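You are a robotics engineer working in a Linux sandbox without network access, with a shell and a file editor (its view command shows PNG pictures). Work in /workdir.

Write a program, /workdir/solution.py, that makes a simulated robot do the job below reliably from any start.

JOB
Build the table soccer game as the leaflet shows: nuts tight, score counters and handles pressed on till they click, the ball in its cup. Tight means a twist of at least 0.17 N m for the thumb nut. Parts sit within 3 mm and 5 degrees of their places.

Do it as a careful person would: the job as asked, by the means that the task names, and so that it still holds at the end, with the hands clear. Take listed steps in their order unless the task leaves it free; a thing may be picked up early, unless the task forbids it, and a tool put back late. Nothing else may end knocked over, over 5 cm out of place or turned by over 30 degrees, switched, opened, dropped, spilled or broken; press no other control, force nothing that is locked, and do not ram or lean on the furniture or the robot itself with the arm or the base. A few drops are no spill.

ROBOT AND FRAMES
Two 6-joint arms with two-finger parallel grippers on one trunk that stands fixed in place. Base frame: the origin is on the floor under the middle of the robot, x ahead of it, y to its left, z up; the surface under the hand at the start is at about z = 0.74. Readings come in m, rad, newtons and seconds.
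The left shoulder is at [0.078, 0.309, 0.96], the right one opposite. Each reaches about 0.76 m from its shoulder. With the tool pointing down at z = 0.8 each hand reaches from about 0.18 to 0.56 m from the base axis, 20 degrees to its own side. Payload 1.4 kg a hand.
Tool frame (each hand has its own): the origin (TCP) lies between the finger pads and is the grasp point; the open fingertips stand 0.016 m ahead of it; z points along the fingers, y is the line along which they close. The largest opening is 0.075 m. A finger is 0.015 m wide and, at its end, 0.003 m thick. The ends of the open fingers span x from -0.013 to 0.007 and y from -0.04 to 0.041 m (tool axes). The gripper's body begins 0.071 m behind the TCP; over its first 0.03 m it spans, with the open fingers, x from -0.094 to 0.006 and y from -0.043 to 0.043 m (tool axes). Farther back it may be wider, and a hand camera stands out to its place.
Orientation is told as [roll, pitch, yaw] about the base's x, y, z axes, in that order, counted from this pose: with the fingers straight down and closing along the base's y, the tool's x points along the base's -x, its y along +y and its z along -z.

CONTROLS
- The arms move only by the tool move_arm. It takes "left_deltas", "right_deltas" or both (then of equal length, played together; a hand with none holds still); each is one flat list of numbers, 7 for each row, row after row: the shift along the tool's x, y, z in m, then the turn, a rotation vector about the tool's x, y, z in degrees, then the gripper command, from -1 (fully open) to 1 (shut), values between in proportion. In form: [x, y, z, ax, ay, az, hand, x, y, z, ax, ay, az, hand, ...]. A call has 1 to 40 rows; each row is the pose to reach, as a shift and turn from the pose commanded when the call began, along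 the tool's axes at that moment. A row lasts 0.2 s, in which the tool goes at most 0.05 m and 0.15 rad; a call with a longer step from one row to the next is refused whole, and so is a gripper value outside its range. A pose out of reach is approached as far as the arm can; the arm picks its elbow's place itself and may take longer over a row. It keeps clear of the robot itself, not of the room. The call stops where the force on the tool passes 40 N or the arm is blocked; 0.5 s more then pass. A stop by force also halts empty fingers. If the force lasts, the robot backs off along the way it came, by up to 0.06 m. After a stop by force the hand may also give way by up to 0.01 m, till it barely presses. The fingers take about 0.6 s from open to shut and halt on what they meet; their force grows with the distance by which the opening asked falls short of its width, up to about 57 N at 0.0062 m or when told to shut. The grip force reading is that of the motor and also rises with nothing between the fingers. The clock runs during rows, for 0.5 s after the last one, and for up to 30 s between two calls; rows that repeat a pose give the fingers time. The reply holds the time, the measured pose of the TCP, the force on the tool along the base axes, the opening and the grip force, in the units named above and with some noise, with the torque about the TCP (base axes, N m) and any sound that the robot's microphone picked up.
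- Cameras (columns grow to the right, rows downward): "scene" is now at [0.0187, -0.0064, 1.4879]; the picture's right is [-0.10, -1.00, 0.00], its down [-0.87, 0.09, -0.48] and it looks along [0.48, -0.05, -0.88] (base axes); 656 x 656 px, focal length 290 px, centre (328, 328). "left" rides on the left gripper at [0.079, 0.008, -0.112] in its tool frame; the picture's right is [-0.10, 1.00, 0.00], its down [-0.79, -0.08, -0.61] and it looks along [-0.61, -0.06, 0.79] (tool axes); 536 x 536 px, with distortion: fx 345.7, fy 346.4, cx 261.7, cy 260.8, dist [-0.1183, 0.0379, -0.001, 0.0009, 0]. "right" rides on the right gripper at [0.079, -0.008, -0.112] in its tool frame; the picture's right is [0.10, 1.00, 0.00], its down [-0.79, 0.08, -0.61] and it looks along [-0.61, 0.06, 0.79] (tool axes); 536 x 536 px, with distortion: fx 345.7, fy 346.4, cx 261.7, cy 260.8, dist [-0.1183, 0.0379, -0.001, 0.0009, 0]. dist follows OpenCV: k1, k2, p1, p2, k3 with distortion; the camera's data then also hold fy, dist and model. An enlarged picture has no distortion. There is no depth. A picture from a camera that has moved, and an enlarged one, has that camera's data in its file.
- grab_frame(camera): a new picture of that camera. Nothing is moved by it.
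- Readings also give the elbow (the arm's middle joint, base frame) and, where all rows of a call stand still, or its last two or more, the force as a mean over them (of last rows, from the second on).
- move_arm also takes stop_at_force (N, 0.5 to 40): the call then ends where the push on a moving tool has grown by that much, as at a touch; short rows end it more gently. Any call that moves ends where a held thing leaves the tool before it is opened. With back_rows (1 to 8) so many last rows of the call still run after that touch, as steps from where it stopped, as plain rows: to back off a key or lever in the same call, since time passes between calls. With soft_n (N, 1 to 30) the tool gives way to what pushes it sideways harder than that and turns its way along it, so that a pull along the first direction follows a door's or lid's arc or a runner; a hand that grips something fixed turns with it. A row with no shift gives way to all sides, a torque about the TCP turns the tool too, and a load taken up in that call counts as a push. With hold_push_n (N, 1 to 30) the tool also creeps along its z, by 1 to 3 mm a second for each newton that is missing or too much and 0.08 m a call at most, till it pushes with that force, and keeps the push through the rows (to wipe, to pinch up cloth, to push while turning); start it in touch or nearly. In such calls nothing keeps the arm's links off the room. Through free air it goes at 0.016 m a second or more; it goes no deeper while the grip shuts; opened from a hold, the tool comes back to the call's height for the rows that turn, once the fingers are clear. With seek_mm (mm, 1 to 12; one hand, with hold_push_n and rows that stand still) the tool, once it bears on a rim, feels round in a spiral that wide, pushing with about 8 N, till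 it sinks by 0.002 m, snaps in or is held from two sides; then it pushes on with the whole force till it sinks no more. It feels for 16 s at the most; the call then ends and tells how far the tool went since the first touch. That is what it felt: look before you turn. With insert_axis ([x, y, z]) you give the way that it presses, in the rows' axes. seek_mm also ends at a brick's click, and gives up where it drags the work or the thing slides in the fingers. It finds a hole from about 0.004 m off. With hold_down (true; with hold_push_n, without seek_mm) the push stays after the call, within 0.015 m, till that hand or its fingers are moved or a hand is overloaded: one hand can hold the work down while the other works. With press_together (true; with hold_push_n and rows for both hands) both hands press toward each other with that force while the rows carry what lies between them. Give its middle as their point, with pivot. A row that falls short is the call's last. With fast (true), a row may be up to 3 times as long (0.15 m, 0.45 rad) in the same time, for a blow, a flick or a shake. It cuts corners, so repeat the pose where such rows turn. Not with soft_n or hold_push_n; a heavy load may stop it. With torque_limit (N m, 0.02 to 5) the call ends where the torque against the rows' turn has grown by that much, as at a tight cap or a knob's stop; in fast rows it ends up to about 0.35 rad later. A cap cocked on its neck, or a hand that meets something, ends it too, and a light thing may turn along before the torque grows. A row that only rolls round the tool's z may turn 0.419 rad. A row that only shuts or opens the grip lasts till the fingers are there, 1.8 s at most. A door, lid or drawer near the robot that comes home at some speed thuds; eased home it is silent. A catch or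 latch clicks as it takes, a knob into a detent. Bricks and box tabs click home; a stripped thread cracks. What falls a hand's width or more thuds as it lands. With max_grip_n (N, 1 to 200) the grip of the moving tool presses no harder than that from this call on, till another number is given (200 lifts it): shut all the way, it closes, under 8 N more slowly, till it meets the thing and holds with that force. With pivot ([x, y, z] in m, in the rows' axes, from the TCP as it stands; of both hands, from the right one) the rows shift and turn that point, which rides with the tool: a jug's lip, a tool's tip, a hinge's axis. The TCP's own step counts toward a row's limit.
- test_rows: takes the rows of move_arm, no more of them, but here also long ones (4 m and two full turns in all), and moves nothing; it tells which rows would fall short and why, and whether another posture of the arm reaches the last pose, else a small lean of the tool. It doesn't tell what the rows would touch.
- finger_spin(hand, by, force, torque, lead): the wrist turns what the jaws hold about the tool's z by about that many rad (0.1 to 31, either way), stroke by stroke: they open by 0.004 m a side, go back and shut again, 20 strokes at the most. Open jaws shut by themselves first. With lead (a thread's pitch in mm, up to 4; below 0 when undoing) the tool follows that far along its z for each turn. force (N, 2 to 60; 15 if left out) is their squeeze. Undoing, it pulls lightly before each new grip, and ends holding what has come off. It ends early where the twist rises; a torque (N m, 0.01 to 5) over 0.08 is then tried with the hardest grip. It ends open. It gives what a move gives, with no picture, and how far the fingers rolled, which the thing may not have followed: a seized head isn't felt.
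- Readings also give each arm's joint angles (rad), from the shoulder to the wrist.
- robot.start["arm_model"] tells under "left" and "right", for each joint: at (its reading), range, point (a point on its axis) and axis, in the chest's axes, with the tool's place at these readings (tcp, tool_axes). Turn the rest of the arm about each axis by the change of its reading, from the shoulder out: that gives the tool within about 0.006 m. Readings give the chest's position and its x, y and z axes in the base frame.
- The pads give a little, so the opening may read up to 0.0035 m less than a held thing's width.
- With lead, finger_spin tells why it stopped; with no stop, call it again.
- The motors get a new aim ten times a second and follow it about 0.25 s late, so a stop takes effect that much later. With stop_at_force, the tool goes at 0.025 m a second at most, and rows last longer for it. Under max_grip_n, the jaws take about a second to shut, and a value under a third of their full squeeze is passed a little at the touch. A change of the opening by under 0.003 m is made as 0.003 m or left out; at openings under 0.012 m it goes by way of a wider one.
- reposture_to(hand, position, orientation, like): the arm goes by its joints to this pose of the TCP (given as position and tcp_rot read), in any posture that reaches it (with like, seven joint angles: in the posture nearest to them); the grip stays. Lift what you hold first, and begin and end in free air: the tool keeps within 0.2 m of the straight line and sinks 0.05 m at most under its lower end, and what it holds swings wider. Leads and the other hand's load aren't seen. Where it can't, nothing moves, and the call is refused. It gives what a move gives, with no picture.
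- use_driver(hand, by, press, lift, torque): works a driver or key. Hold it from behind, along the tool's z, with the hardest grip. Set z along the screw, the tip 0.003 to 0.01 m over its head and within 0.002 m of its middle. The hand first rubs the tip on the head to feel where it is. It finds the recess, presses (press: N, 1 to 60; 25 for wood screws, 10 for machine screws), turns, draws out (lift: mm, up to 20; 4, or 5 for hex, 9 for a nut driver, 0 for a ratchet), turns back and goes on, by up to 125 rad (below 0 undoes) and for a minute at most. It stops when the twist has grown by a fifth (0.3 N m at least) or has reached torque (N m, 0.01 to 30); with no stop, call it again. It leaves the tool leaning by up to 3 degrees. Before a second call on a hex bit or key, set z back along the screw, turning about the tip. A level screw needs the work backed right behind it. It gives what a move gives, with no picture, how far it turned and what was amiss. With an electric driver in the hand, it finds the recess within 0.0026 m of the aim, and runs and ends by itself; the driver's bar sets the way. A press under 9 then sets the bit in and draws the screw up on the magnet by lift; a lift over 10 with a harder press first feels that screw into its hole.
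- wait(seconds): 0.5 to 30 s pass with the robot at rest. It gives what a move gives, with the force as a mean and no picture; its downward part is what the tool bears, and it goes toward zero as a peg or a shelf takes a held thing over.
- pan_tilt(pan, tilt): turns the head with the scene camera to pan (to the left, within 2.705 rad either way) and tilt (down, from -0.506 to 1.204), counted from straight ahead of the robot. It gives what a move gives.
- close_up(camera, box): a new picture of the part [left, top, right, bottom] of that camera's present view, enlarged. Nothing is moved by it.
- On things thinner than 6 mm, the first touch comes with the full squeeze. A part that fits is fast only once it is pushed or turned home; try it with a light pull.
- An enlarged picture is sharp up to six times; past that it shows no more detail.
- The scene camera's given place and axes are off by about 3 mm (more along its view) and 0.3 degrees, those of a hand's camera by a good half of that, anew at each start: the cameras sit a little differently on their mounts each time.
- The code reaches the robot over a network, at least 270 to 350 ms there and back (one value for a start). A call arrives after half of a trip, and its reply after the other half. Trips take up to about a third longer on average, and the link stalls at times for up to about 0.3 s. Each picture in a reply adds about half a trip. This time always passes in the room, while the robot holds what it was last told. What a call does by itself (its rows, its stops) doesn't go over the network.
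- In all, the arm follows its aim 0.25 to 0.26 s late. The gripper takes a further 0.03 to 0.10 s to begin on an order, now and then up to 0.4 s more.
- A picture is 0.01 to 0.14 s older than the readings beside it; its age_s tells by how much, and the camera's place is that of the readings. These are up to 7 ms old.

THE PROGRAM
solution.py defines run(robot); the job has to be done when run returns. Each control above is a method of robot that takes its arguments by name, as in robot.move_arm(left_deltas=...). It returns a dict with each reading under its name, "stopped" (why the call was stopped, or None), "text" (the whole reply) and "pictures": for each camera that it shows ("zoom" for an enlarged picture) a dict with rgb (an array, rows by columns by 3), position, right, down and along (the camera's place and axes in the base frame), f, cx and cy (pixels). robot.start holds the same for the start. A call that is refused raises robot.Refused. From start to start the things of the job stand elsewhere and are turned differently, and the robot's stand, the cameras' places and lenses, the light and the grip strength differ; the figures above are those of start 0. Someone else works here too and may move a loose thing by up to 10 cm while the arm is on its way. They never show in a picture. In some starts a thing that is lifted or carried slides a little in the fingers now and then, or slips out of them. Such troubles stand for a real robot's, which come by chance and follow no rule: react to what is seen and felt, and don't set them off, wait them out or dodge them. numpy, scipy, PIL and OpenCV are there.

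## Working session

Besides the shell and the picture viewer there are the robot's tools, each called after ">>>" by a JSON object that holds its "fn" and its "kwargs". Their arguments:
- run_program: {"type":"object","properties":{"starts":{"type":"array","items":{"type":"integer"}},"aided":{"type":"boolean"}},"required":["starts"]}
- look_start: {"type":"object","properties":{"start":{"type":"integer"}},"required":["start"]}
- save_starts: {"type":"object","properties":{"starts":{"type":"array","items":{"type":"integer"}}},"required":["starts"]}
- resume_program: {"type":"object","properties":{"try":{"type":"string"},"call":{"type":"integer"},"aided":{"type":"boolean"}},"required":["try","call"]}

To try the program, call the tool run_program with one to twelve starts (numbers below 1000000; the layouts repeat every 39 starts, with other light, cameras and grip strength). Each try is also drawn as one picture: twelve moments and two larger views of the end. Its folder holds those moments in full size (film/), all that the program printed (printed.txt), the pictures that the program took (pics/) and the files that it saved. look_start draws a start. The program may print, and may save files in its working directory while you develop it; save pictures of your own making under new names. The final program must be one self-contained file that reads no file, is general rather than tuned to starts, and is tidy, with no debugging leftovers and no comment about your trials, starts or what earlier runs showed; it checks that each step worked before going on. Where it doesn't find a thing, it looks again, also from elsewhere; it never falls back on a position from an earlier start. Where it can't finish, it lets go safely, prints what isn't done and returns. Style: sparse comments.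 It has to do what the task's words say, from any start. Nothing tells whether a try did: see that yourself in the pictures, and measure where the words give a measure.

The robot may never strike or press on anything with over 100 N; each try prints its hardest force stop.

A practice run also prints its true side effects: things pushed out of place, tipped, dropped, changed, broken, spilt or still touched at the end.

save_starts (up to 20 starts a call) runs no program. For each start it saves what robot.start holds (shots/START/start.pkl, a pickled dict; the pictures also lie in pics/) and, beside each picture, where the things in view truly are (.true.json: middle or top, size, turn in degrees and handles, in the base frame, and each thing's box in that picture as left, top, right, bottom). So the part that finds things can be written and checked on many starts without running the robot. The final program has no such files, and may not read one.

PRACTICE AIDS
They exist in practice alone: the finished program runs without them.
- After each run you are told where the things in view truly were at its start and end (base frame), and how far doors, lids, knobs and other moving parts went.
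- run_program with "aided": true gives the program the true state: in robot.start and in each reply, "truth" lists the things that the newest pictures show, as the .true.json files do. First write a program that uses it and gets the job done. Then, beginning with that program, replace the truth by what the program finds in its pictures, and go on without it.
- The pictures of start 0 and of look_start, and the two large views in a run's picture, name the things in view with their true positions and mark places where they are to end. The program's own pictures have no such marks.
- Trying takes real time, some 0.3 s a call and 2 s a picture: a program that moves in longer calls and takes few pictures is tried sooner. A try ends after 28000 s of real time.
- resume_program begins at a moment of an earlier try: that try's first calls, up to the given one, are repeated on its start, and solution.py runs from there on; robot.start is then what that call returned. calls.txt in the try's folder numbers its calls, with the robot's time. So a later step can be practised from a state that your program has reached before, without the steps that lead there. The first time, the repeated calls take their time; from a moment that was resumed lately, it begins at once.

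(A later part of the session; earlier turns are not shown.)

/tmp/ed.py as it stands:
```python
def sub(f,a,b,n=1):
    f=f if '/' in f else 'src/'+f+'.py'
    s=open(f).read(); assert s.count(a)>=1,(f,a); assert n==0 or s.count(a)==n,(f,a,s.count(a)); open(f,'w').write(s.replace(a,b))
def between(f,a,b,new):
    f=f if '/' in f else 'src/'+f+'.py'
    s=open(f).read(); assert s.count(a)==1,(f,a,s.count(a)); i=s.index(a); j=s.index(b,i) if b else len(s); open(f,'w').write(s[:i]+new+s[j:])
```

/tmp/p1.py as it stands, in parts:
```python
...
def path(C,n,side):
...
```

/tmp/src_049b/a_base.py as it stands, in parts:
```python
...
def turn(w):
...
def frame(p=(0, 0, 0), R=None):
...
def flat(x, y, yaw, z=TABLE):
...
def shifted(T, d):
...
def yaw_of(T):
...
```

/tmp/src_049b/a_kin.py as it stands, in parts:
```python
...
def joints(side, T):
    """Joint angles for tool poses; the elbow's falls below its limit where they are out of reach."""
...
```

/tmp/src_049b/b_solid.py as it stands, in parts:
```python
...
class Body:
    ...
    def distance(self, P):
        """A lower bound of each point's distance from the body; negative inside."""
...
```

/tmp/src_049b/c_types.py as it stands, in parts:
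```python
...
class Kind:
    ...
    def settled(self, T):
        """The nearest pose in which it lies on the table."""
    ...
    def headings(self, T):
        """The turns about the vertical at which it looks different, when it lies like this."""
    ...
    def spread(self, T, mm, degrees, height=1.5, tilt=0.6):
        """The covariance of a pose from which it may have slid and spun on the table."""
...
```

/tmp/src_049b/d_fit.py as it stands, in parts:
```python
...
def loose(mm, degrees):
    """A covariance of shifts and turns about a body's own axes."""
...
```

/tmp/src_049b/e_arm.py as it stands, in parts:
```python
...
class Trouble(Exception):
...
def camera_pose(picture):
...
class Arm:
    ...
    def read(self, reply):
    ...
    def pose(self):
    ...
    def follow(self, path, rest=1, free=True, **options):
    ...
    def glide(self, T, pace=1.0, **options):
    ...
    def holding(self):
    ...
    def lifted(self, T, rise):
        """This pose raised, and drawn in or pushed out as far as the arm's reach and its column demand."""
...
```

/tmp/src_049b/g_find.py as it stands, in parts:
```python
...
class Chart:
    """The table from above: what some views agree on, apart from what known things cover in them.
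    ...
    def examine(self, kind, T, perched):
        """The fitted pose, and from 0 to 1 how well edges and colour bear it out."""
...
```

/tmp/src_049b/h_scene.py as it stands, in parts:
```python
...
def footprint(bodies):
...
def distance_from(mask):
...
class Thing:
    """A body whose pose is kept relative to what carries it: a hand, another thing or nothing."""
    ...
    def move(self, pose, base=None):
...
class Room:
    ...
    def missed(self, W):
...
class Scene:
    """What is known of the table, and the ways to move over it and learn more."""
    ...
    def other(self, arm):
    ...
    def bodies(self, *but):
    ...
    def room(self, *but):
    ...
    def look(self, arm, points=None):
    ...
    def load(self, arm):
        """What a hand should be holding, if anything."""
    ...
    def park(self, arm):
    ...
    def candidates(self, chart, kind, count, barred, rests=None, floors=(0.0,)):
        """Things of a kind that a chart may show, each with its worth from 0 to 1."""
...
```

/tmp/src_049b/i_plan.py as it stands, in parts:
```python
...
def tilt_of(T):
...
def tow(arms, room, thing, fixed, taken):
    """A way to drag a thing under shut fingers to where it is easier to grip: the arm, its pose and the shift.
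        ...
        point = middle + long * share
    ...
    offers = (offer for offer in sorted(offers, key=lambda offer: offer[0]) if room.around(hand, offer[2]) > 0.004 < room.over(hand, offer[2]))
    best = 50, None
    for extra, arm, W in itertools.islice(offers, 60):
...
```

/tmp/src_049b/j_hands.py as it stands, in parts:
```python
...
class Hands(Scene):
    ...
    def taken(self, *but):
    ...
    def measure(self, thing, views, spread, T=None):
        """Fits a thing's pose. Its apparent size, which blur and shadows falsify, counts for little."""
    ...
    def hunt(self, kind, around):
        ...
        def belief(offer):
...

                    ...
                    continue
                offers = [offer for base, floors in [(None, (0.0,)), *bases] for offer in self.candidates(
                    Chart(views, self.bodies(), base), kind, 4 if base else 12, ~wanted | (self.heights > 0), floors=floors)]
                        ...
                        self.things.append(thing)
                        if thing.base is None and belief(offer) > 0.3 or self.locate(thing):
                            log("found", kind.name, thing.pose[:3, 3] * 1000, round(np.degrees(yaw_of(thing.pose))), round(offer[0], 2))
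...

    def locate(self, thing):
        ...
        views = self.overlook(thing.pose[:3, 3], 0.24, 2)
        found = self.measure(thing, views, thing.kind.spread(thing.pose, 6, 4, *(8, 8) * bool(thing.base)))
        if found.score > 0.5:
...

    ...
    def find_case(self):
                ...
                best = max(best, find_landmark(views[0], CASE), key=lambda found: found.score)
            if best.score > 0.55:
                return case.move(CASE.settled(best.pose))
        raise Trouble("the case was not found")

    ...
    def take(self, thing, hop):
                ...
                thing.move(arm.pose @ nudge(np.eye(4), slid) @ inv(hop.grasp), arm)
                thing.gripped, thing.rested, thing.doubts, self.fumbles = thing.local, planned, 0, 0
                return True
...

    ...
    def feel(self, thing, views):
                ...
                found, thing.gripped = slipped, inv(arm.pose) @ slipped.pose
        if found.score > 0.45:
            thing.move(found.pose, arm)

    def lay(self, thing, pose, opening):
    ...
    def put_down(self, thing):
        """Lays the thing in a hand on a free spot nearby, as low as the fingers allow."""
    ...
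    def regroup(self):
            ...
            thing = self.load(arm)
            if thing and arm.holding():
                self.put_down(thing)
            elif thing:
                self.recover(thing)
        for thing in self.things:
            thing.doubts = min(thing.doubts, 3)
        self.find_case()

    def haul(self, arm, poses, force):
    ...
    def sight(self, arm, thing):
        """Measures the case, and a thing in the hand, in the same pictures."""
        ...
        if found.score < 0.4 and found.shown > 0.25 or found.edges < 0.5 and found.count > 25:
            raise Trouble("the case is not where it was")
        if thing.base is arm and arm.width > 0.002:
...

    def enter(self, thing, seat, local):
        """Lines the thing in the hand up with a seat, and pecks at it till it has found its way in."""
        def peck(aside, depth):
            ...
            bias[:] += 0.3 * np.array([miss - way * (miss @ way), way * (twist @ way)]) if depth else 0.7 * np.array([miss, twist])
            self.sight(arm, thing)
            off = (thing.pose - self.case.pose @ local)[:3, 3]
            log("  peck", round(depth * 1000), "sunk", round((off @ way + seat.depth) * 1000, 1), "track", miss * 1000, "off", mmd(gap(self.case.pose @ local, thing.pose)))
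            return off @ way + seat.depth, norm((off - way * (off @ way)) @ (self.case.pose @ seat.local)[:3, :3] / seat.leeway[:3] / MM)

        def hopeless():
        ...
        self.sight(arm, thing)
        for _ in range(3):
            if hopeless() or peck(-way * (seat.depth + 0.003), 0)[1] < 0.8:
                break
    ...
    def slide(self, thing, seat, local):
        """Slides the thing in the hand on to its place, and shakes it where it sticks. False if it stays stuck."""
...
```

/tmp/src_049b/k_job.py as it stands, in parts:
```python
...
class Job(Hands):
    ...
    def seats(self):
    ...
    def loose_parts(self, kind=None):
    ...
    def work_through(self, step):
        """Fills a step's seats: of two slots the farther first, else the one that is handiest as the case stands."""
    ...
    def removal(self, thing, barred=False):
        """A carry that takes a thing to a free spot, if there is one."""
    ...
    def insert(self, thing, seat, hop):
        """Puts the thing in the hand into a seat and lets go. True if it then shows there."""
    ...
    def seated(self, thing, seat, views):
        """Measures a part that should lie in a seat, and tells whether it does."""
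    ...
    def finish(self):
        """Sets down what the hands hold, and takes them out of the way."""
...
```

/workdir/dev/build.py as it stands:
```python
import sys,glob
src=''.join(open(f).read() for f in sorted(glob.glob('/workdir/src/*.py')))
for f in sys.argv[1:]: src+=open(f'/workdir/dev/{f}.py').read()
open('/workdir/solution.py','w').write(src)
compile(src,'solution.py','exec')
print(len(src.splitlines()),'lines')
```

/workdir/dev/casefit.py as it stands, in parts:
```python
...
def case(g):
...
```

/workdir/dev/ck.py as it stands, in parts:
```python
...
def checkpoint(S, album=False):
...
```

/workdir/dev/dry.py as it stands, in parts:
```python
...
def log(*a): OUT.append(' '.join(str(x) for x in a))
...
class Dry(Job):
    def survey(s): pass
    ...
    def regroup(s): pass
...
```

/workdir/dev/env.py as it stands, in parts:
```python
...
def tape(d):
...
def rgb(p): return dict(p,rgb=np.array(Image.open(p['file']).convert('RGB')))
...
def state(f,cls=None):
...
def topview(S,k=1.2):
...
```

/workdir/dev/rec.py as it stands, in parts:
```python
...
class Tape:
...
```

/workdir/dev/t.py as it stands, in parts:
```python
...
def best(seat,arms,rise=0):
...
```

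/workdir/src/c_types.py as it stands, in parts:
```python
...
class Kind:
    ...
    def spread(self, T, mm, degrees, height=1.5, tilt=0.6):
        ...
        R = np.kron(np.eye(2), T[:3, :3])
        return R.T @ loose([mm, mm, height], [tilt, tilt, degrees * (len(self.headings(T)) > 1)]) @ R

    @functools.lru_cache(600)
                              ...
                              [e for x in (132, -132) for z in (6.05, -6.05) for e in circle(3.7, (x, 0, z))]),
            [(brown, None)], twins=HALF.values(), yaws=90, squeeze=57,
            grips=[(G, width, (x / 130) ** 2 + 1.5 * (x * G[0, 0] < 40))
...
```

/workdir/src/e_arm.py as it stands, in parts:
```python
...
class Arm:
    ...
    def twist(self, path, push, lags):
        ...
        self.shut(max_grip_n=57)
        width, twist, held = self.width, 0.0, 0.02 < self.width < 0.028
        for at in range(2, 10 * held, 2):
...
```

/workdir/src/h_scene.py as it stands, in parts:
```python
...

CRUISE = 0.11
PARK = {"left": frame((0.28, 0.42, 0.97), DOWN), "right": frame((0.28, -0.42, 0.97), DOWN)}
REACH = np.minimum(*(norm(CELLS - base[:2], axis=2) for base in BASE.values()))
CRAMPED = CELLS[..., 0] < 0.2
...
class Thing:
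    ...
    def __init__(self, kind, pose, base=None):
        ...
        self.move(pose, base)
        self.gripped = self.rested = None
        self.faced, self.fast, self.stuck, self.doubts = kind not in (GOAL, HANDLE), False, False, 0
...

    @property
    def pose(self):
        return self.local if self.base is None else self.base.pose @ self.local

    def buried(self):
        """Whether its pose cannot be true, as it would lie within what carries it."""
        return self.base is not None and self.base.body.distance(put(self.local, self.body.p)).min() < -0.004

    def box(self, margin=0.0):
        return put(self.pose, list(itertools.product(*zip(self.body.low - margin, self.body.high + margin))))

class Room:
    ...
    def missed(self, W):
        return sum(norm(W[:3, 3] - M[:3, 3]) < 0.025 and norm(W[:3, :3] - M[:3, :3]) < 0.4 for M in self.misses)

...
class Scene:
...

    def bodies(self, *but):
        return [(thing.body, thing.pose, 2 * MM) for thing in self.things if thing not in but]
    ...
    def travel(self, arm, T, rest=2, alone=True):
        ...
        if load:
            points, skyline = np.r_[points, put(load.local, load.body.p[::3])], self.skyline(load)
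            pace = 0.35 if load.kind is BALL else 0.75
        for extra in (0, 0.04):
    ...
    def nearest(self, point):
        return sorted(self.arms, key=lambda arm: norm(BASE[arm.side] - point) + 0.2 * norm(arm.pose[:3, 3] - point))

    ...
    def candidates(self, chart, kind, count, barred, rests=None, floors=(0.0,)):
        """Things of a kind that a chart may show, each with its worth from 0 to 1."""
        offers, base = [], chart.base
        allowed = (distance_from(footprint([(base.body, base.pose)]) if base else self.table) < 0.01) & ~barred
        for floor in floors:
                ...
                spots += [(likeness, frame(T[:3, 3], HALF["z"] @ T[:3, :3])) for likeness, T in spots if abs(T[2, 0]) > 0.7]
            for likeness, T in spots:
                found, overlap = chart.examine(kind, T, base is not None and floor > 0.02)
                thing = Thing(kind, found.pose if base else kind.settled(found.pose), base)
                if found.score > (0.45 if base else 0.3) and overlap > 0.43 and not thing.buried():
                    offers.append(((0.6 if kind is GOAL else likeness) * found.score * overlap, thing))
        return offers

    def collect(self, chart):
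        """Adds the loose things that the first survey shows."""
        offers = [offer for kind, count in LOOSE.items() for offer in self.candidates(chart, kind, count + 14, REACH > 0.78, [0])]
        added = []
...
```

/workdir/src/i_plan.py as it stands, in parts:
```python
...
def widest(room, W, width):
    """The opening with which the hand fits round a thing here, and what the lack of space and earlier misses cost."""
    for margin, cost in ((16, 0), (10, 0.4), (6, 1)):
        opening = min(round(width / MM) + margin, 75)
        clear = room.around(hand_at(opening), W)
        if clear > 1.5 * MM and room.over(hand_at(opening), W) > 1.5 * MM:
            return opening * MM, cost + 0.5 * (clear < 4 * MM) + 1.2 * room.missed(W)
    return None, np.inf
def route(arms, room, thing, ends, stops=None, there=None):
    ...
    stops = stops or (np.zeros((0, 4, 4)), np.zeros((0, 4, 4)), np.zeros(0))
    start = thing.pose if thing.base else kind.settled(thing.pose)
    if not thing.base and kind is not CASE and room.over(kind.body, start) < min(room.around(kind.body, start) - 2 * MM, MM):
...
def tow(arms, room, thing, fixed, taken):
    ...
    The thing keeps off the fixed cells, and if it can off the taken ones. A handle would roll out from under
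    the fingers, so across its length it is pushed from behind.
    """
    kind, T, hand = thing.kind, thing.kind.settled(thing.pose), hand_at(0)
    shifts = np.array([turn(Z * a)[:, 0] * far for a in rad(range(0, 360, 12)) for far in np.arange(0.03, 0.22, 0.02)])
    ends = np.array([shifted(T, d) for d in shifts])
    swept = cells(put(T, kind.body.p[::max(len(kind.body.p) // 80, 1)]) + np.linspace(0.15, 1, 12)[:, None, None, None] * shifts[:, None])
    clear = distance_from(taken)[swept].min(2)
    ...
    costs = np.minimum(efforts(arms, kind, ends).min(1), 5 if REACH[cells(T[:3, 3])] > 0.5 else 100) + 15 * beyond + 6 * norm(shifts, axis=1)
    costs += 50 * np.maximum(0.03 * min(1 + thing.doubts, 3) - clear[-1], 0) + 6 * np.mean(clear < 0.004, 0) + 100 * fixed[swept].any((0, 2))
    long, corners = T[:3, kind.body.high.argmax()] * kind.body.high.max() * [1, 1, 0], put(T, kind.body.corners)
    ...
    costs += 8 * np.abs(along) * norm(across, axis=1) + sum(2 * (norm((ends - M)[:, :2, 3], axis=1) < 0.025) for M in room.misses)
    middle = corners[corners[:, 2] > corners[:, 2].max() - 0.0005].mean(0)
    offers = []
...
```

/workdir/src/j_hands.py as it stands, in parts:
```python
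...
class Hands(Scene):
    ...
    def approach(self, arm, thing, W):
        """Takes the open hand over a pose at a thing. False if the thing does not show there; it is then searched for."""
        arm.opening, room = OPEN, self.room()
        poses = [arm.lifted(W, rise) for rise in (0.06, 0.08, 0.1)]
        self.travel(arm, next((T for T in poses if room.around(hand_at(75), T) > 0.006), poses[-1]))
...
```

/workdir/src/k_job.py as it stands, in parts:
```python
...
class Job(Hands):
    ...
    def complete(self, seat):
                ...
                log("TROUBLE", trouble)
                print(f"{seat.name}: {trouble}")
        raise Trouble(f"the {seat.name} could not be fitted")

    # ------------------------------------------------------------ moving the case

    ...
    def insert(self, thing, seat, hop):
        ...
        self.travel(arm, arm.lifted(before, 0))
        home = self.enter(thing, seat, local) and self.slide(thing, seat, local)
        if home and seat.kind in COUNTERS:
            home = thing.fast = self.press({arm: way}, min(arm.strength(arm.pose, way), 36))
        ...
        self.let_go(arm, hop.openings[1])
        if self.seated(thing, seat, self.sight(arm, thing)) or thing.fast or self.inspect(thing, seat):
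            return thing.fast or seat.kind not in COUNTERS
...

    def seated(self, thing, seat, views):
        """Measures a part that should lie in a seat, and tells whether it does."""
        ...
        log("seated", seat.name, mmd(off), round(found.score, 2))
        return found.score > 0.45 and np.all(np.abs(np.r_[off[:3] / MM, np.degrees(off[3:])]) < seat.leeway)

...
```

View /tmp/m.png

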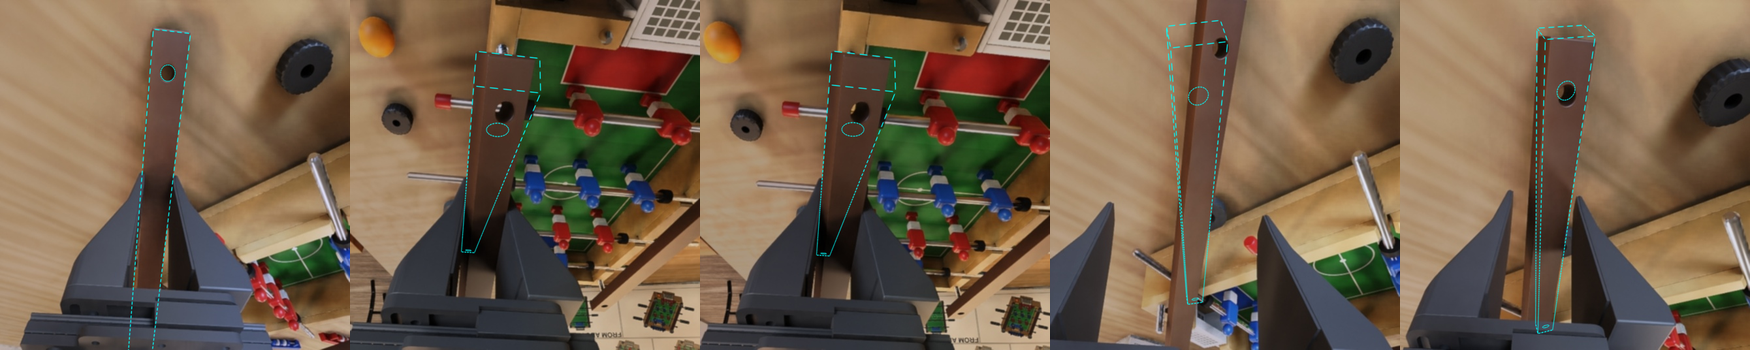

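```bash
cd /workdir; cat > /tmp/ed3.py <<'E'
import sys; sys.path.insert(0,'/tmp')
from ed import *
# misses make a grip infeasible
sub('i_plan','''    for margin, cost in ((16, 0), (10, 0.4), (6, 1)):
''','''    misses = room.missed(W)
    for margin, cost in ((16, 0), (10, 0.4), (6, 1)) * (misses < 3):
''')
sub('i_plan','0.5 * (clear < 4 * MM) + 1.2 * room.missed(W)','0.5 * (clear < 4 * MM) + 1.2 * misses')
sub('i_plan','start = thing.pose if thing.base else kind.settled(thing.pose)','start = thing.pose if thing.perched else kind.settled(thing.pose)')
sub('h_scene','return sum(norm(W[:3, 3] - M[:3, 3]) < 0.025 and norm(W[:3, :3] - M[:3, :3]) < 0.4 for M in self.misses)',
    'return sum(1 for M in self.misses if norm(W[:3, 3] - M[:3, 3]) < 0.025 and norm(W[:3, :3] - M[:3, :3]) < 0.4)')
# rail on its narrow side
sub('c_types','[(brown, None)], twins=HALF.values(), yaws=90, squeeze=57,','[(brown, None)], [(0, 0, 0), (90, 0, 0)], HALF.values(), yaws=90, squeeze=57,')
sub('i_plan','''the fingers, so across its length it is pushed from behind.
''','''the fingers, so across its length it is pushed from behind. A rail that stands on edge is toppled.
''')
sub('i_plan','''    ends = np.array([shifted(T, d) for d in shifts])
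''','''    on_edge = kind is RAIL and abs(T[2, 1]) > 0.7
    ends = kind.settled(T @ frame(R=turn(X * np.pi / 2 * on_edge)))
    ends = np.array([shifted(ends, d) for d in shifts])
''')
sub('i_plan','''    middle = corners[corners[:, 2]''','''    costs += on_edge * (30 * np.abs(along) + 100 * norm(shifts, axis=1))
    middle = corners[corners[:, 2]''')
# perched things
sub('h_scene','''    def buried(self):
        """Whether its pose cannot be true, as it would lie within what carries it."""
        return self.base is not None and self.base.body.distance(put(self.local, self.body.p)).min() < -0.004
''','''    @property
    def perched(self):
        """Whether it rests on something other than the table."""
        return self.base is not None or norm(put(self.pose - self.kind.settled(self.pose), self.body.corners), axis=1).max() > 0.007

    def buried(self):
        """Whether its pose cannot be true, as it would lie within the table or what carries it."""
        sunk = put(self.pose, self.body.corners)[:, 2].min() < TABLE - 0.01
        return sunk or self.base is not None and self.base.body.distance(put(self.local, self.body.p)).min() < -0.004
''')
between('h_scene','            for likeness, T in spots:\n','        return offers','''            for likeness, T in spots:
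                propped = floor > 0.02 if base else (props & footprint([(kind.body, T)])).any()
                if base or propped or not floor:
                    found, overlap = chart.examine(kind, T, propped)
                    thing = Thing(kind, found.pose, base)
                    if not (base or propped and thing.perched):
                        thing.move(kind.settled(found.pose))
                    if found.score > (0.45 if base else 0.3) and overlap > 0.43 and not thing.buried():
                        offers.append(((0.6 if kind is GOAL else likeness) * found.score * overlap, thing))
''')
sub('h_scene','''        offers, base = [], chart.base
''','''        offers, base, props = [], chart.base, footprint(chart.known * (rests is None))
''')
sub('j_hands','[(None, (0.0,)), *bases]','[(None, (0.0, 0.025) if kind.radius > 0.1 else (0.0,)), *bases]')
sub('j_hands','if thing.base is None and belief(offer) > 0.3 or','if not thing.perched and belief(offer) > 0.3 or')
sub('j_hands','*(8, 8) * bool(thing.base)))','*(8, 8) * bool(thing.perched)))')
# droop
sub('h_scene','''            points, skyline = np.r_[points, put(load.local, load.body.p[::3])], self.skyline(load)
''','''            sagging = [put(frame(R=turn(Y * angle)) @ load.local, load.body.p[::3]) for angle in (-0.18, 0.18)]
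            points, skyline = np.concatenate([points, *sagging]), self.skyline(load)
''')
sub('j_hands','''        if found.score > 0.45:
            thing.move(found.pose, arm)
''','''        thing.score = found.score
        if found.score > 0.45:
            thing.move(found.pose, arm)
''')
sub('h_scene','self.gripped = self.rested = None','self.gripped = self.rested = self.score = None')
sub('j_hands','''        self.sight(arm, thing)
        for _ in range(3):
            if hopeless()''','''        for _ in range(3):
            if hopeless()''')
sub('k_job','''        home = self.enter(thing, seat, local) and self.slide(thing, seat, local)
''','''        self.sight(arm, thing)
        askew = seat.kind is RAIL and (thing.score < 0.55 or norm(gap(inv(hop.grasp), thing.local)[3:]) > 0.12)
        home = not askew and self.enter(thing, seat, local) and self.slide(thing, seat, local)
''')
sub('j_hands','thing.gripped, thing.rested, thing.doubts, self.fumbles = thing.local, planned, 0, 0','thing.gripped, thing.rested, thing.score, thing.doubts, self.fumbles = thing.local, planned, 0, 0, 0')
sub('k_job','''        if self.seated(thing, seat, self.sight(arm, thing)) or thing.fast or''','''        if self.seated(thing, seat, self.sight(arm, thing), 0.68) or thing.fast or''')
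sub('k_job','def seated(self, thing, seat, views):','def seated(self, thing, seat, views, least=0.45):')
sub('k_job','return found.score > 0.45 and np.all(','return found.score > least and np.all(')
# the case first
sub('j_hands','''            raise Trouble("the case is not where it was")''','''            self.case.doubts = 1
            raise Trouble("the case is not where it was")''')
sub('j_hands','''            if thing and arm.holding():
                self.put_down(thing)
''','''            if thing and arm.holding():
                if self.case.doubts:
                    arm.glide(arm.lifted(arm.pose, 0.05), 0.4)
                    self.find_case()
                self.put_down(thing)
''')
sub('j_hands','''            if best.score > 0.55:
                return''','''            if best.score > 0.55:
                case.doubts = 0
                return''')
sub('j_hands','''            thing.doubts = min(thing.doubts, 3)
''','''            thing.doubts = min(thing.doubts, 3)
        del self.misses[-3::-3]
''')
sub('h_scene','''        return sorted(self.arms, key=lambda arm: norm(BASE[arm.side] - point)''','''        """The arms with empty hands, the handiest for a point first."""
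        free = [arm for arm in self.arms if self.load(arm) is None]
        return sorted(free, key=lambda arm: norm(BASE[arm.side] - point)''')
sub('e_arm','0.02 < self.width < 0.028','0.0215 < self.width < 0.028')
E
python3 /tmp/ed3.py && python3 dev/build.py && grep -n "def recover" -A6 src/j_hands.py
```

```text
2605 lines
94:    def recover(self, thing):
95-        """Forgets a thing that is not where it was thought to be, and finds it again."""
96-        if thing is not self.case and not thing.fast:
97-            self.things.remove(thing)
98-            self.hunt(thing.kind, thing.pose[:3, 3]).doubts = thing.doubts + 1
99-
100-    def find_case(self):
```

```bash
cd /workdir; cat >> dev/env.py <<'E'
def views_of(S,run,a,b):
    """Views of the close-ups among calls a..b, with the arms of a saved state."""
    n=0; out=[]
    for name,k,r in tape('/workdir/runs/'+run)[1:]:
        if isinstance(r,str): continue
        n+=1
        if n>b: break
        if name!='close_up':
            for arm in S.arms:
                if arm.side+'_position' in r: arm.read(r)
        elif n>=a:
            arm=S.left if k['camera']=='left' else S.right; pic=rgb(r['pictures']['zoom'])
            arm.q=joints(arm.side,camera_pose(pic)@inv(arm.mount)); arm.snap=lambda p,pic=pic:pic
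            out.append(S.look(arm)); del arm.snap
    return out
E
cat > /tmp/f2.py <<'E'
import sys; sys.path.insert(0,'/workdir/dev')
from env import *
S=state('049_start27/state0374.pkl')
rail=min(S.loose_parts(RAIL),key=lambda t:norm(t.pose[:2,3]-[0.35,0.17])); print(rail.pose[:3,3]); S.things.remove(rail)
for a,b in ((404,414),(436,444)):
    V=views_of(S,'049_start27',a,b); t=time.time()
    O=S.candidates(Chart(V,S.bodies()),RAIL,12,norm(CELLS-[0.3,0.14],axis=2)>0.2,floors=(0.0,0.025))
    print(len(V),'views',time.time()-t)
    for w,th in sorted(O,key=lambda o:-o[0]): print(round(w,2),th.pose[:3,3]*1000,th.pose[2,:3],th.perched)
E
OMP_NUM_THREADS=1 python3 /tmp/f2.py
```

```text
[0.38 0.19 0.75]Traceback (most recent call last):
  File "/tmp/f2.py", line 7, in <module>
    O=S.candidates(Chart(V,S.bodies()),RAIL,12,norm(CELLS-[0.3,0.14],axis=2)>0.2,floors=(0.0,0.025))
  File "/workdir/src/h_scene.py", line 315, in candidates
    found, overlap = chart.examine(kind, T, propped)
                     ~~~~~~~~~~~~~^^^^^^^^^^^^^^^^^^
  File "/workdir/src/g_find.py", line 57, in examine
    spread = kind.spread(T, 4, 6, *(7, 6) * perched)
                                   ~~~~~~~^~~~~~~~~
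TypeError: can't multiply sequence by non-int of type 'numpy.bool'
```

```bash
cd /workdir; python3 - <<'E'
import sys; sys.path.insert(0,'/tmp')
from ed import *
sub('g_find','spread = kind.spread(T, 4, 6, *(7, 6) * perched)','spread = kind.spread(T, 4, 6, 7, 6) if perched else kind.spread(T, 4, 6)')
sub('j_hands','''        found = self.measure(thing, views, thing.kind.spread(thing.pose, 6, 4, *(8, 8) * bool(thing.perched)))
''','''        found = self.measure(thing, views, thing.kind.spread(thing.pose, 6, 4, *((8, 8) if thing.perched else ())))
''')
E
OMP_NUM_THREADS=1 python3 /tmp/f2.py
```

```text
[0.38 0.19 0.75]
3 views 0.8340368270874023
0.37 [306.64 141.67 749.  ] [0. 1. 0.] False
0.29 [311.68 164.49 749.  ] [0. 1. 0.] False
3 views 0.800795316696167
0.4 [304.15 141.96 749.  ] [0. 1. 0.] False
0.31 [304.09 142.07 749.  ] [0. 1. 0.] False
0.28 [302.19 140.88 750.25] [-0.    0.45  0.89] True
0.23 [304.24 140.96 749.75] [-0.01  0.42  0.91] True
```

```bash
cd /workdir; python3 - <<'E'
import sys; sys.path.insert(0,'/tmp')
from ed import *
sub('h_scene','CRUISE = 0.11\n','CRUISE = 0.11\nPATIENCE = 7500\n')
sub('h_scene','''    def bodies(self, *but):''','''    def overdue(self):
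        return max(arm.reply["time"] for arm in self.arms) > PATIENCE

    def bodies(self, *but):''')
sub('j_hands','''        arm.opening, room = OPEN, self.room()
        poses =''','''        if self.overdue():
            raise Trouble("it takes too long")
        arm.opening, room = OPEN, self.room()
        poses =''')
sub('k_job','''                print(f"{seat.name}: {trouble}")
''','''                print(f"{seat.name}: {trouble}")
            if self.overdue():
                break
''')
E
cat >> /tmp/f2.py <<'E'
th=max(O,key=lambda o:o[0])[1]; S.things.append(th)
print(S.removal(th))
fixed = footprint([(t.body, t.pose) for t in S.things if t.kind in (CASE, RACK, RING)]) | (distance_from(S.table) > 0.02)
arm,W,shift=tow(S.arms,S.room(th),th,fixed,S.taken(th)); print(arm.side,W[:3,3]*1000,tilt_of(W),shift*1000,th.pose[:3,0], put(inv(th.pose)@W,box(-12,2,-3,3,16,16)[0]*MM)*1000)
cv2.imwrite('/tmp/m.png',topview(S)[...,::-1])
E
OMP_NUM_THREADS=1 python3 /tmp/f2.py
```

```text
[0.38 0.19 0.75]
3 views 0.77675461769104
0.37 [306.64 141.67 749.  ] [0. 1. 0.] False
0.29 [311.68 164.49 749.  ] [0. 1. 0.] False
3 views 0.7523016929626465
0.4 [304.15 141.96 749.  ] [0. 1. 0.] False
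0.31 [304.09 142.07 749.  ] [0. 1. 0.] False
0.28 [302.19 140.88 750.25] [-0.    0.45  0.89] True
0.23 [304.24 140.96 749.75] [-0.01  0.42  0.91] True
NoneTraceback (most recent call last):
  File "/tmp/f2.py", line 13, in <module>
    arm,W,shift=tow(S.arms,S.room(th),th,fixed,S.taken(th)); print(arm.side,W[:3,3]*1000,tilt_of(W),shift*1000,th.pose[:3,0], put(inv(th.pose)@W,box(-12,2,-3,3,16,16)[0]*MM)*1000)
    ^^^^^^^^^^^
TypeError: cannot unpack non-iterable NoneType object
```

```bash
cd /workdir; sed -i '/^arm,W,shift=tow/d' /tmp/f2.py; cat >> /tmp/f2.py <<'E'
print([(t.kind.name,np.round(t.pose[:2,3]*1000)) for t in S.things if norm(t.pose[:2,3]-th.pose[:2,3])<0.2])
import inspect
src=open('/workdir/src/i_plan.py').read(); src=src[src.index('def tow'):].replace("    best = 50, None","    offers=list(offers); print(len(offers),np.sort(costs)[:10],[o[0] for o in offers[:5]])\n    best = 50, None")
exec(src); print(tow(S.arms,S.room(th),th,fixed,S.taken(th)))
E
OMP_NUM_THREADS=1 python3 /tmp/f2.py | tail -5
```

```text
0.23 [304.24 140.96 749.75] [-0.01  0.42  0.91] True
None
[('handle', array([318.,  17.])), ('blue score counter', array([375., 123.])), ('handle', array([259.,  10.])), ('handle', array([454.,  66.])), ('side rail', array([304., 142.]))]
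2606 [110.62 110.72 112.96 115.46 116.88 116.93 116.95 116.96 118.08 118.7 ] [np.float64(0.41869201267639916), np.float64(0.41869304846707994), np.float64(0.4188667229780799), np.float64(0.4188844344682564), np.float64(0.41890205983219025)]
None
```

View /tmp/m.png

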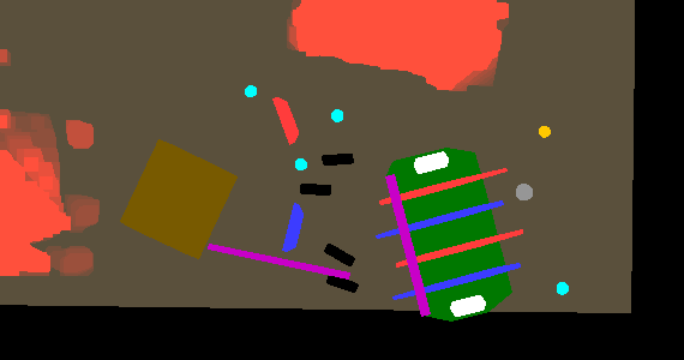

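```bash
cd /workdir; python3 - <<'E'
import sys; sys.path.insert(0,'/tmp')
from ed import *
sub('i_plan','100 * fixed[swept].any((0, 2))','5 * fixed[swept].sum(2).max(0)')
E
cat >> /tmp/f2.py <<'E'
arm,W,shift=tow(S.arms,S.room(th),th,fixed,S.taken(th)); print(arm.side,W[:3,3]*1000,tilt_of(W),shift*1000,th.pose[:3,0], put(inv(th.pose)@W,box(-12,2,-3,3,16,16)[0]*MM)*1000)
E
OMP_NUM_THREADS=1 python3 /tmp/f2.py | tail -11
```

```text
0.29 [311.68 164.49 749.  ] [0. 1. 0.] False
3 views 0.771204948425293
0.4 [304.15 141.96 749.  ] [0. 1. 0.] False
0.31 [304.09 142.07 749.  ] [0. 1. 0.] False
0.28 [302.19 140.88 750.25] [-0.    0.45  0.89] True
0.23 [304.24 140.96 749.75] [-0.01  0.42  0.91] True
None
[('handle', array([318.,  17.])), ('blue score counter', array([375., 123.])), ('handle', array([259.,  10.])), ('handle', array([454.,  66.])), ('side rail', array([304., 142.]))]
2606 [110.62 110.72 112.96 114.72 115.46 116.88 116.93 116.95 116.96 118.08] [np.float64(0.41869201267639916), np.float64(0.41869304846707994), np.float64(0.4188667229780799), np.float64(0.4188844344682564), np.float64(0.41890205983219025)]
None
2606 [110.62 110.72 112.96 114.72 115.46 116.88 116.93 116.95 116.96 118.08] [np.float64(0.41869201267639916), np.float64(0.41869304846707994), np.float64(0.4188667229780799), np.float64(0.4188844344682564), np.float64(0.41890205983219025)]Traceback (most recent call last):
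  File "/tmp/f2.py", line 18, in <module>
    arm,W,shift=tow(S.arms,S.room(th),th,fixed,S.taken(th)); print(arm.side,W[:3,3]*1000,tilt_of(W),shift*1000,th.pose[:3,0], put(inv(th.pose)@W,box(-12,2,-3,3,16,16)[0]*MM)*1000)
    ^^^^^^^^^^^
TypeError: cannot unpack non-iterable NoneType object
```

```bash
cd /workdir; sed -i '/^arm,W,shift=tow/d' /tmp/f2.py; sed -i 's/np.sort(costs)\[:10\]/np.sort(costs)[:4],on_edge,ends[0],efforts(arms,kind,ends).min(1)[:5],fixed[swept].sum(2).max(0).min(),fixed[cells(put(T,kind.body.p))].mean()/' /tmp/f2.py;  OMP_NUM_THREADS=1 python3 /tmp/f2.py | tail -6
```

```text
[('handle', array([318.,  17.])), ('blue score counter', array([375., 123.])), ('handle', array([259.,  10.])), ('handle', array([454.,  66.])), ('side rail', array([304., 142.]))]
2606 [110.62 110.72 112.96 114.72] True [[ 0.21  0.98  0.    0.33]
 [ 0.98 -0.21 -0.    0.14]
 [ 0.    0.   -1.    0.75]
 [ 0.    0.    0.    1.  ]] [inf inf inf inf inf] 0 0.0 [np.float64(0.41869201267639916), np.float64(0.41869304846707994), np.float64(0.4188667229780799), np.float64(0.4188844344682564), np.float64(0.41890205983219025)]
None
```

```bash
cd /workdir; python3 - <<'E'
import sys; sys.path.insert(0,'/tmp')
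from ed import *
sub('i_plan','''    ends = kind.settled(T @ frame(R=turn(X * np.pi / 2 * on_edge)))
    ends = np.array([shifted(ends, d) for d in shifts])
''','''    lying = flat(*T[:2, 3], yaw_of(T)) @ kind.rests[0] if on_edge else T
    ends = np.array([shifted(lying, d) for d in shifts])
''')
E
sed -i '/^import inspect/,$d' /tmp/f2.py; cat >> /tmp/f2.py <<'E'
arm,W,shift=tow(S.arms,S.room(th),th,fixed,S.taken(th)); print(arm.side,W[:3,3]*1000,tilt_of(W),shift*1000,th.pose[:3,0], put(inv(th.pose)@W,box(-12,2,-3,3,16,16)[0]*MM)*1000)
E
OMP_NUM_THREADS=1 python3 /tmp/f2.py | tail -5
```

```text
[('handle', array([318.,  17.])), ('blue score counter', array([375., 123.])), ('handle', array([259.,  10.])), ('handle', array([454.,  66.])), ('side rail', array([304., 142.]))]
left [302.77 145.76 774.26] 14.999999999999996 [-48.91  10.4    0.  ] [0.21 0.98 0.  ] [[-8.26  9.18  1.58]
 [ 5.44  9.   -1.29]
 [ 6.65 10.55  4.38]
 [-7.06 10.74  7.25]]
```

```bash
cd /workdir; cp dev/x8.py dev/x8_old.py; cat > dev/x8.py <<'E'


# ======================== dev scenarios
class Cap(BaseException): pass
RISK, _rng, _P = {}, [None], [0.0]
_travel = Scene.travel
def _dropping(self, arm, T, rest=2, alone=True):
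    if _TAPE[0].t > CAP: raise Cap()
    load = self.load(arm)
    key = load and next((k for k in RISK if k in load.kind.name and RISK[k] > 0), None)
    if key and alone and arm.exact and _rng[0].random() < _P[0]:
        self.park(self.other(arm))
        RISK[key] -= 1
        def cut(path, rest=1, **o):
            del arm.follow
            k = int(_rng[0].integers(4, 12) if _rng[0].random() < 0.5 else _rng[0].integers(4, max(len(path) - 5, 6)))
            k = min(k, len(path) - 3, 32)
            rows = arm.rows
            def opened(aims):
                r = np.array(rows(aims)).reshape(-1, 7); r[-3:, 6] = 1 - 2 * min(arm.width + 0.016, OPEN) / OPEN
                return r.ravel().tolist()
            arm.rows = opened
            try: arm.follow(path[:k + 3], rest=0)
            finally: del arm.rows
            log('TEST DROP', load.kind.name, k, 'of', len(path), load.pose[:3, 3] * 1000)
            return False
        arm.follow = cut
    return _travel(self, arm, T, rest, alone)
Scene.travel = _dropping


def run(robot):
    robot = Tape(robot)
    S = Job(robot)
    start = int(os.getcwd().split('start')[-1])
    steps, drops, _P[0], light = PLANS.get(start, (range(8), {}, 0, False))
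    _rng[0] = np.random.default_rng(start)
    ball = drops.pop('ball', 0); RISK.update(drops)
    S.steps = [S.steps[i][:1] if light and i in (4, 5, 6) else S.steps[i] for i in steps]
    if light: S.screw = S.clamp = S.centre = lambda seat: None
    try:
        S.survey(); checkpoint(S, True)
        for step in S.steps:
            t0 = robot.t
            if light: S.overdue = lambda: robot.t > t0 + STEP_CAP
            if step[0].kind is BALL: RISK['ball'] = ball
            try: S.work_through(step)
            except Exception as e:
                log('GAVE UP', e, '' if isinstance(e, Trouble) else traceback.format_exc()); print('GAVE UP', repr(e)); checkpoint(S)
                if not GO_ON: break
                try: S.regroup()
                except Trouble: pass
        S.finish()
        log('END', [s.name for s in S.seats() if not s.done]); print('not done:', [s.name for s in S.seats() if not s.done])
    except (Exception, Cap):
        log(traceback.format_exc()); print(traceback.format_exc()[-300:]); checkpoint(S)
E
cat > dev/_cfg.py <<'E'
CAP, STEP_CAP, GO_ON = 3100, 1000, True
PLANS = {s: ((0, 1, 2, 3), {'goal': 3, 'rod': 4, 'rail': 4}, 0.6, True) for s in range(121, 127)}
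PLANS.update({s: ((1, 3, 4, 5, 6, 7), {'rail': 2, 'nut': 2, 'counter': 3, 'handle': 3, 'ball': 1}, 0.7, True) for s in range(127, 131)})
E
cat dev/dry.py; python3 dev/build.py rec ck _cfg x8
```

```text
# dry.py layouts... : the planner alone, on true layouts filled up at random
from env import *
import env, re
LAY=pickle.load(open('/workdir/dev/layouts.pkl','rb')); OUT=[]
def log(*a): OUT.append(' '.join(str(x) for x in a))
env.log=log
def layout(s,seed=0):
    rng=np.random.default_rng(s+100*seed); start=pickle.load(open(f'/workdir/shots/{s}/start.pkl','rb'))
    S=Dry(Fake(start)); rods={}
    for arm in S.arms: arm.errors=USUAL+PRIOR*rng.normal(size=ERRORS)*.8
    for t in LAY[s]:
        n,(x,y,z),yaw=t['name'],t['centre'],rad(t['yaw']); long=yaw+np.pi/2*(t['size'][1]>t['size'][0])
        if 'case' in n: S.case=Thing(CASE,flat(x,y,wrap(2*long)/2+np.pi*(s in (15,26) or seed%2)))
        elif n.endswith(' rod'): rods[n]=np.array([x,y])
        else:
            k={'goal':GOAL,'side rail':RAIL,'small ball':BALL,'rod handle':HANDLE,'thumb nut':NUT}[n]
            S.things.append(Thing(k,flat(x,y,(long+np.pi/2*(k is GOAL) if k is not HANDLE else yaw)+np.pi*rng.integers(2))@k.rests[0]))
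    P=np.array([rods[k.name] for k in RODS]); d=P[3]-P[0]; R=flat(*P.mean(0),np.arctan2(d[1],d[0])); R=R@frame(-Y*.014)
    S.rack=Thing(RACK,R); S.things+=[S.case,S.rack]+[Thing(k,R@frame(np.array([x,0,45])*MM),S.rack) for k,x in zip(RODS,RACKED)]
    edge=min(S.case.pose[0,3]-rng.uniform(.205,.25),min(put(t.pose,t.body.corners)[:,0].min() for t in S.things)+.01); S.edge=edge
    S.table=(CELLS[...,0]>edge)&(CELLS[...,1]>-.6); S.heights=np.float32((CELLS[...,0]>.74)|((CELLS[...,1]>R[1,3]+.16)&(CELLS[...,0]>.28)))*.15
    for k,n in sorted(LOOSE.items(),key=lambda i:i[0] is not RING):
        tries=0
        while sum(t.kind is k for t in S.things)<n:
            tries+=1; T=flat(*(S.case.pose[:2,3]+rng.uniform([-.03,-.19-tries/3000],[.045+tries/3000,-.135]) if k is RING else rng.uniform([.26,-.45],[.68,.33])),rng.uniform(0,6.3))@k.rests[0]
            if distance_from(S.taken())[cells(put(T,k.body.p))].min()>.022 and REACH[cells(T[:3,3])]<.66: S.things.append(Thing(k,T))
    S.count=dict(carry=0,haul=0,tow=0); S.notes=[]
    return S
class Dry(Job):
    def survey(s): pass
    def face(s,t): t.faced=True
    def take(s,t,hop):
        hop.arm.q=hop.arm.reading_for(t.pose@hop.grasp); t.move(t.pose,hop.arm); t.doubts=0; s.count['carry']+=t is not s.case; return True
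    def lay(s,t,pose,o): t.move(t.kind.settled(pose))
    def let_go(s,arm,o): pass
    def find_case(s): pass
    def regroup(s): pass
    def haul(s,arm,poses,f):
        ring=[t for t in s.things if t.kind is RING][0]; d=1
        for T in poses: arm.q=arm.reading_for(T); d=min(d,CASE.body.distance(put(inv(s.case.pose),[ring.pose[:3,3]+Z*.003]))[0]-.0165)
        s.count['haul']+=1; s.notes.append('HAUL(%d,%d,%d)'%(*s.case.pose[:2,3]*1000,np.degrees(yaw_of(s.case.pose)))+' RING%d'%(d*1000)*int(d<.008)); return True
    def fetch(s,t):
        fixed = footprint([(u.body, u.pose) for u in s.things if u.kind in (CASE, RACK, RING)]) | (distance_from(s.table) > 0.02)
        plan=tow(s.arms,s.room(t),t,fixed,s.taken(t))
        if plan: s.misses.append(plan[1]); t.move(shifted(t.pose,plan[2])); t.doubts+=1; s.count['tow']+=1; s.notes.append('tow:'+t.kind.name[:9])
        return plan is not None
    def insert(s,t,seat,hop):
        W=hop.pose@hop.grasp; B=shifted(W,-s.case.pose[:3,:3]@seat.way*(seat.standoff+.002))
        if hop.arm.slack(B)<0 or hop.arm.spacing(B,hop.width)<.005: s.notes.append('HIGH!%s%.2f'%(seat.name[:4],hop.arm.slack(B)))
        if seat.kind is BALL: s.notes.append('ball rise %d tilt %d open %d'%((hop.pose-s.case.pose@seat.local)[2,3]*1000+.5,tilt_of(W),hop.openings[1]*1000))
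        if seat.kind in COUNTERS: s.notes.append('C%d/%d'%(hop.arm.strength(W,-Z),tilt_of(W)))
        t.move(s.case.pose@seat.local,s.case); return True
    def screw(s,seat):
        home=shifted(seat.local,-Z*.006); arm,p=stroke(s.arms,s.room(seat.thing),put(s.case.pose,home[:3,3]))
        if arm is None: raise Trouble('no stroke')
        s.notes.append('N%d'%(len(p)*6)); seat.thing.move(s.case.pose@home,s.case)
    def clamp(s,seat):
        rod,x,outward=seat.rod.thing,seat.local[0,3],-seat.way[1]; rod.move(s.case.pose@shifted(seat.rod.local,seat.way*.012),s.case); f=[]
        for point,way in [((x,-0.098*outward,0.0645),-seat.way),(put(seat.thing.local,Y*0.031),seat.way)]:
            way=s.case.pose[:3,:3]@way; T,force=poke(s.left if way[1]<0 else s.right,s.room(),put(s.case.pose,point),way)
            if T is None: raise Trouble('no poke %s'%way.round())
            f.append(force)
        s.notes.append('H%d/%d'%tuple(f))
    def centre(s,seat):
        h,rod=seat.thing,seat.rod.thing; h.move(rod.pose@frame(Y*.1575),rod)
        if not route(s.arms,s.room(h),h,(shifted(h.pose,-rod.local[1,3]*s.case.pose[:3,1])[None],[0])): s.notes.append('NOCENTRE')
        rod.move(s.case.pose@seat.rod.local,s.case)
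env.checkpoint=lambda *a: None
if __name__=='__main__':
    for a in sys.argv[1:]:
        s,seed=(list(map(int,a.split(':')))+[0])[:2]; S=layout(s,seed); t0=time.time(); OUT.clear(); im=topview(S); said=[]
        env.print=lambda *a: said.append(a[0])
        try: S.build(); r='ok'
        except Trouble as e: r='FAILED '+str(e)
        print(a,r,'e%d %.0fs'%(S.edge*1000,time.time()-t0),S.count,*S.notes,*sorted(set(said)),flush=True)
        open(f'/tmp/dry{s}_{seed}.txt','w').write('\n'.join(OUT)); cv2.imwrite(f'/tmp/dry{s}_{seed}.png',np.vstack([im,topview(S)])[...,::-1])
2762 lines
```

```bash
cd /workdir/dev; (OMP_NUM_THREADS=1 timeout 500 python3 dry.py 1 3 2>&1 | cut -c1-400 &) ; OMP_NUM_THREADS=1 timeout 500 python3 dry.py 5 9 2>&1 | cut -c1-400; sleep 20
```

```text
5 ok e249 36s {'carry': 33, 'haul': 5, 'tow': 0} HAUL(409,-80,35) N240 N234 N234 HAUL(394,-40,-3) N228 HAUL(424,-40,0) C36/0 HAUL(384,-70,0) C19/7 H40/40 H40/40 H33/40 H32/35 HAUL(459,-30,11) ball rise 0 tilt 0 open 38
9 ok e244 38s {'carry': 36, 'haul': 4, 'tow': 0} HAUL(419,-70,41) N240 N234 N234 HAUL(439,-100,-38) N240 C31/0 C21/14 HAUL(384,-40,0) H33/33 H40/40 H35/40 H34/40 HAUL(459,-30,11) ball rise 0 tilt 0 open 38
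1 ok e277 36s {'carry': 35, 'haul': 7, 'tow': 0} HAUL(444,-10,41) HAUL(434,-120,12) N240 N246 HAUL(434,-20,-41) N240 HAUL(439,20,41) N240 C28/7 C21/14 HAUL(424,-39,0) H35/39 H40/40 H40/40 HAUL(419,-40,-2) H27/31 HAUL(459,-30,11) ball rise 0 tilt 0 open 38
3 ok e302 39s {'carry': 37, 'haul': 10, 'tow': 3} tow:blue scor HAUL(454,-10,41) tow:goal HAUL(449,-140,6) N240 N240 HAUL(469,-60,-32) N228 HAUL(464,-20,41) HAUL(469,30,41) HAUL(474,80,41) tow:thumb nut N240 C32/0 HAUL(459,80,41) C20/14 HAUL(444,-39,0) H32/36 H40/40 H39/40 HAUL(439,-40,-2) H24/29 HAUL(459,-30,12) ball rise 0 tilt 0 open 38 thumb nut: it cannot be brought to its place
```

```bash
cd /workdir; python3 - <<'E'
import sys; sys.path.insert(0,'/tmp')
from ed import *
sub('c_types','''        return R.T @ loose([mm, mm, height], [tilt, tilt, degrees * (len(self.headings(T)) > 1)]) @ R
''','''        rolled = loose(0, [0, 3 * tilt * (self in RODS), 0])
        return R.T @ loose([mm, mm, height], [tilt, tilt, degrees * (len(self.headings(T)) > 1)]) @ R + rolled
''')
E
python3 dev/build.py rec ck _cfg x8; rm -rf /tmp/src_052; cp -r src /tmp/src_052; df -h /workdir | tail -1; du -sh runs
```

```text
2763 lines
/dev/vda        252G   19G   63G  24% /
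17G	runs
```

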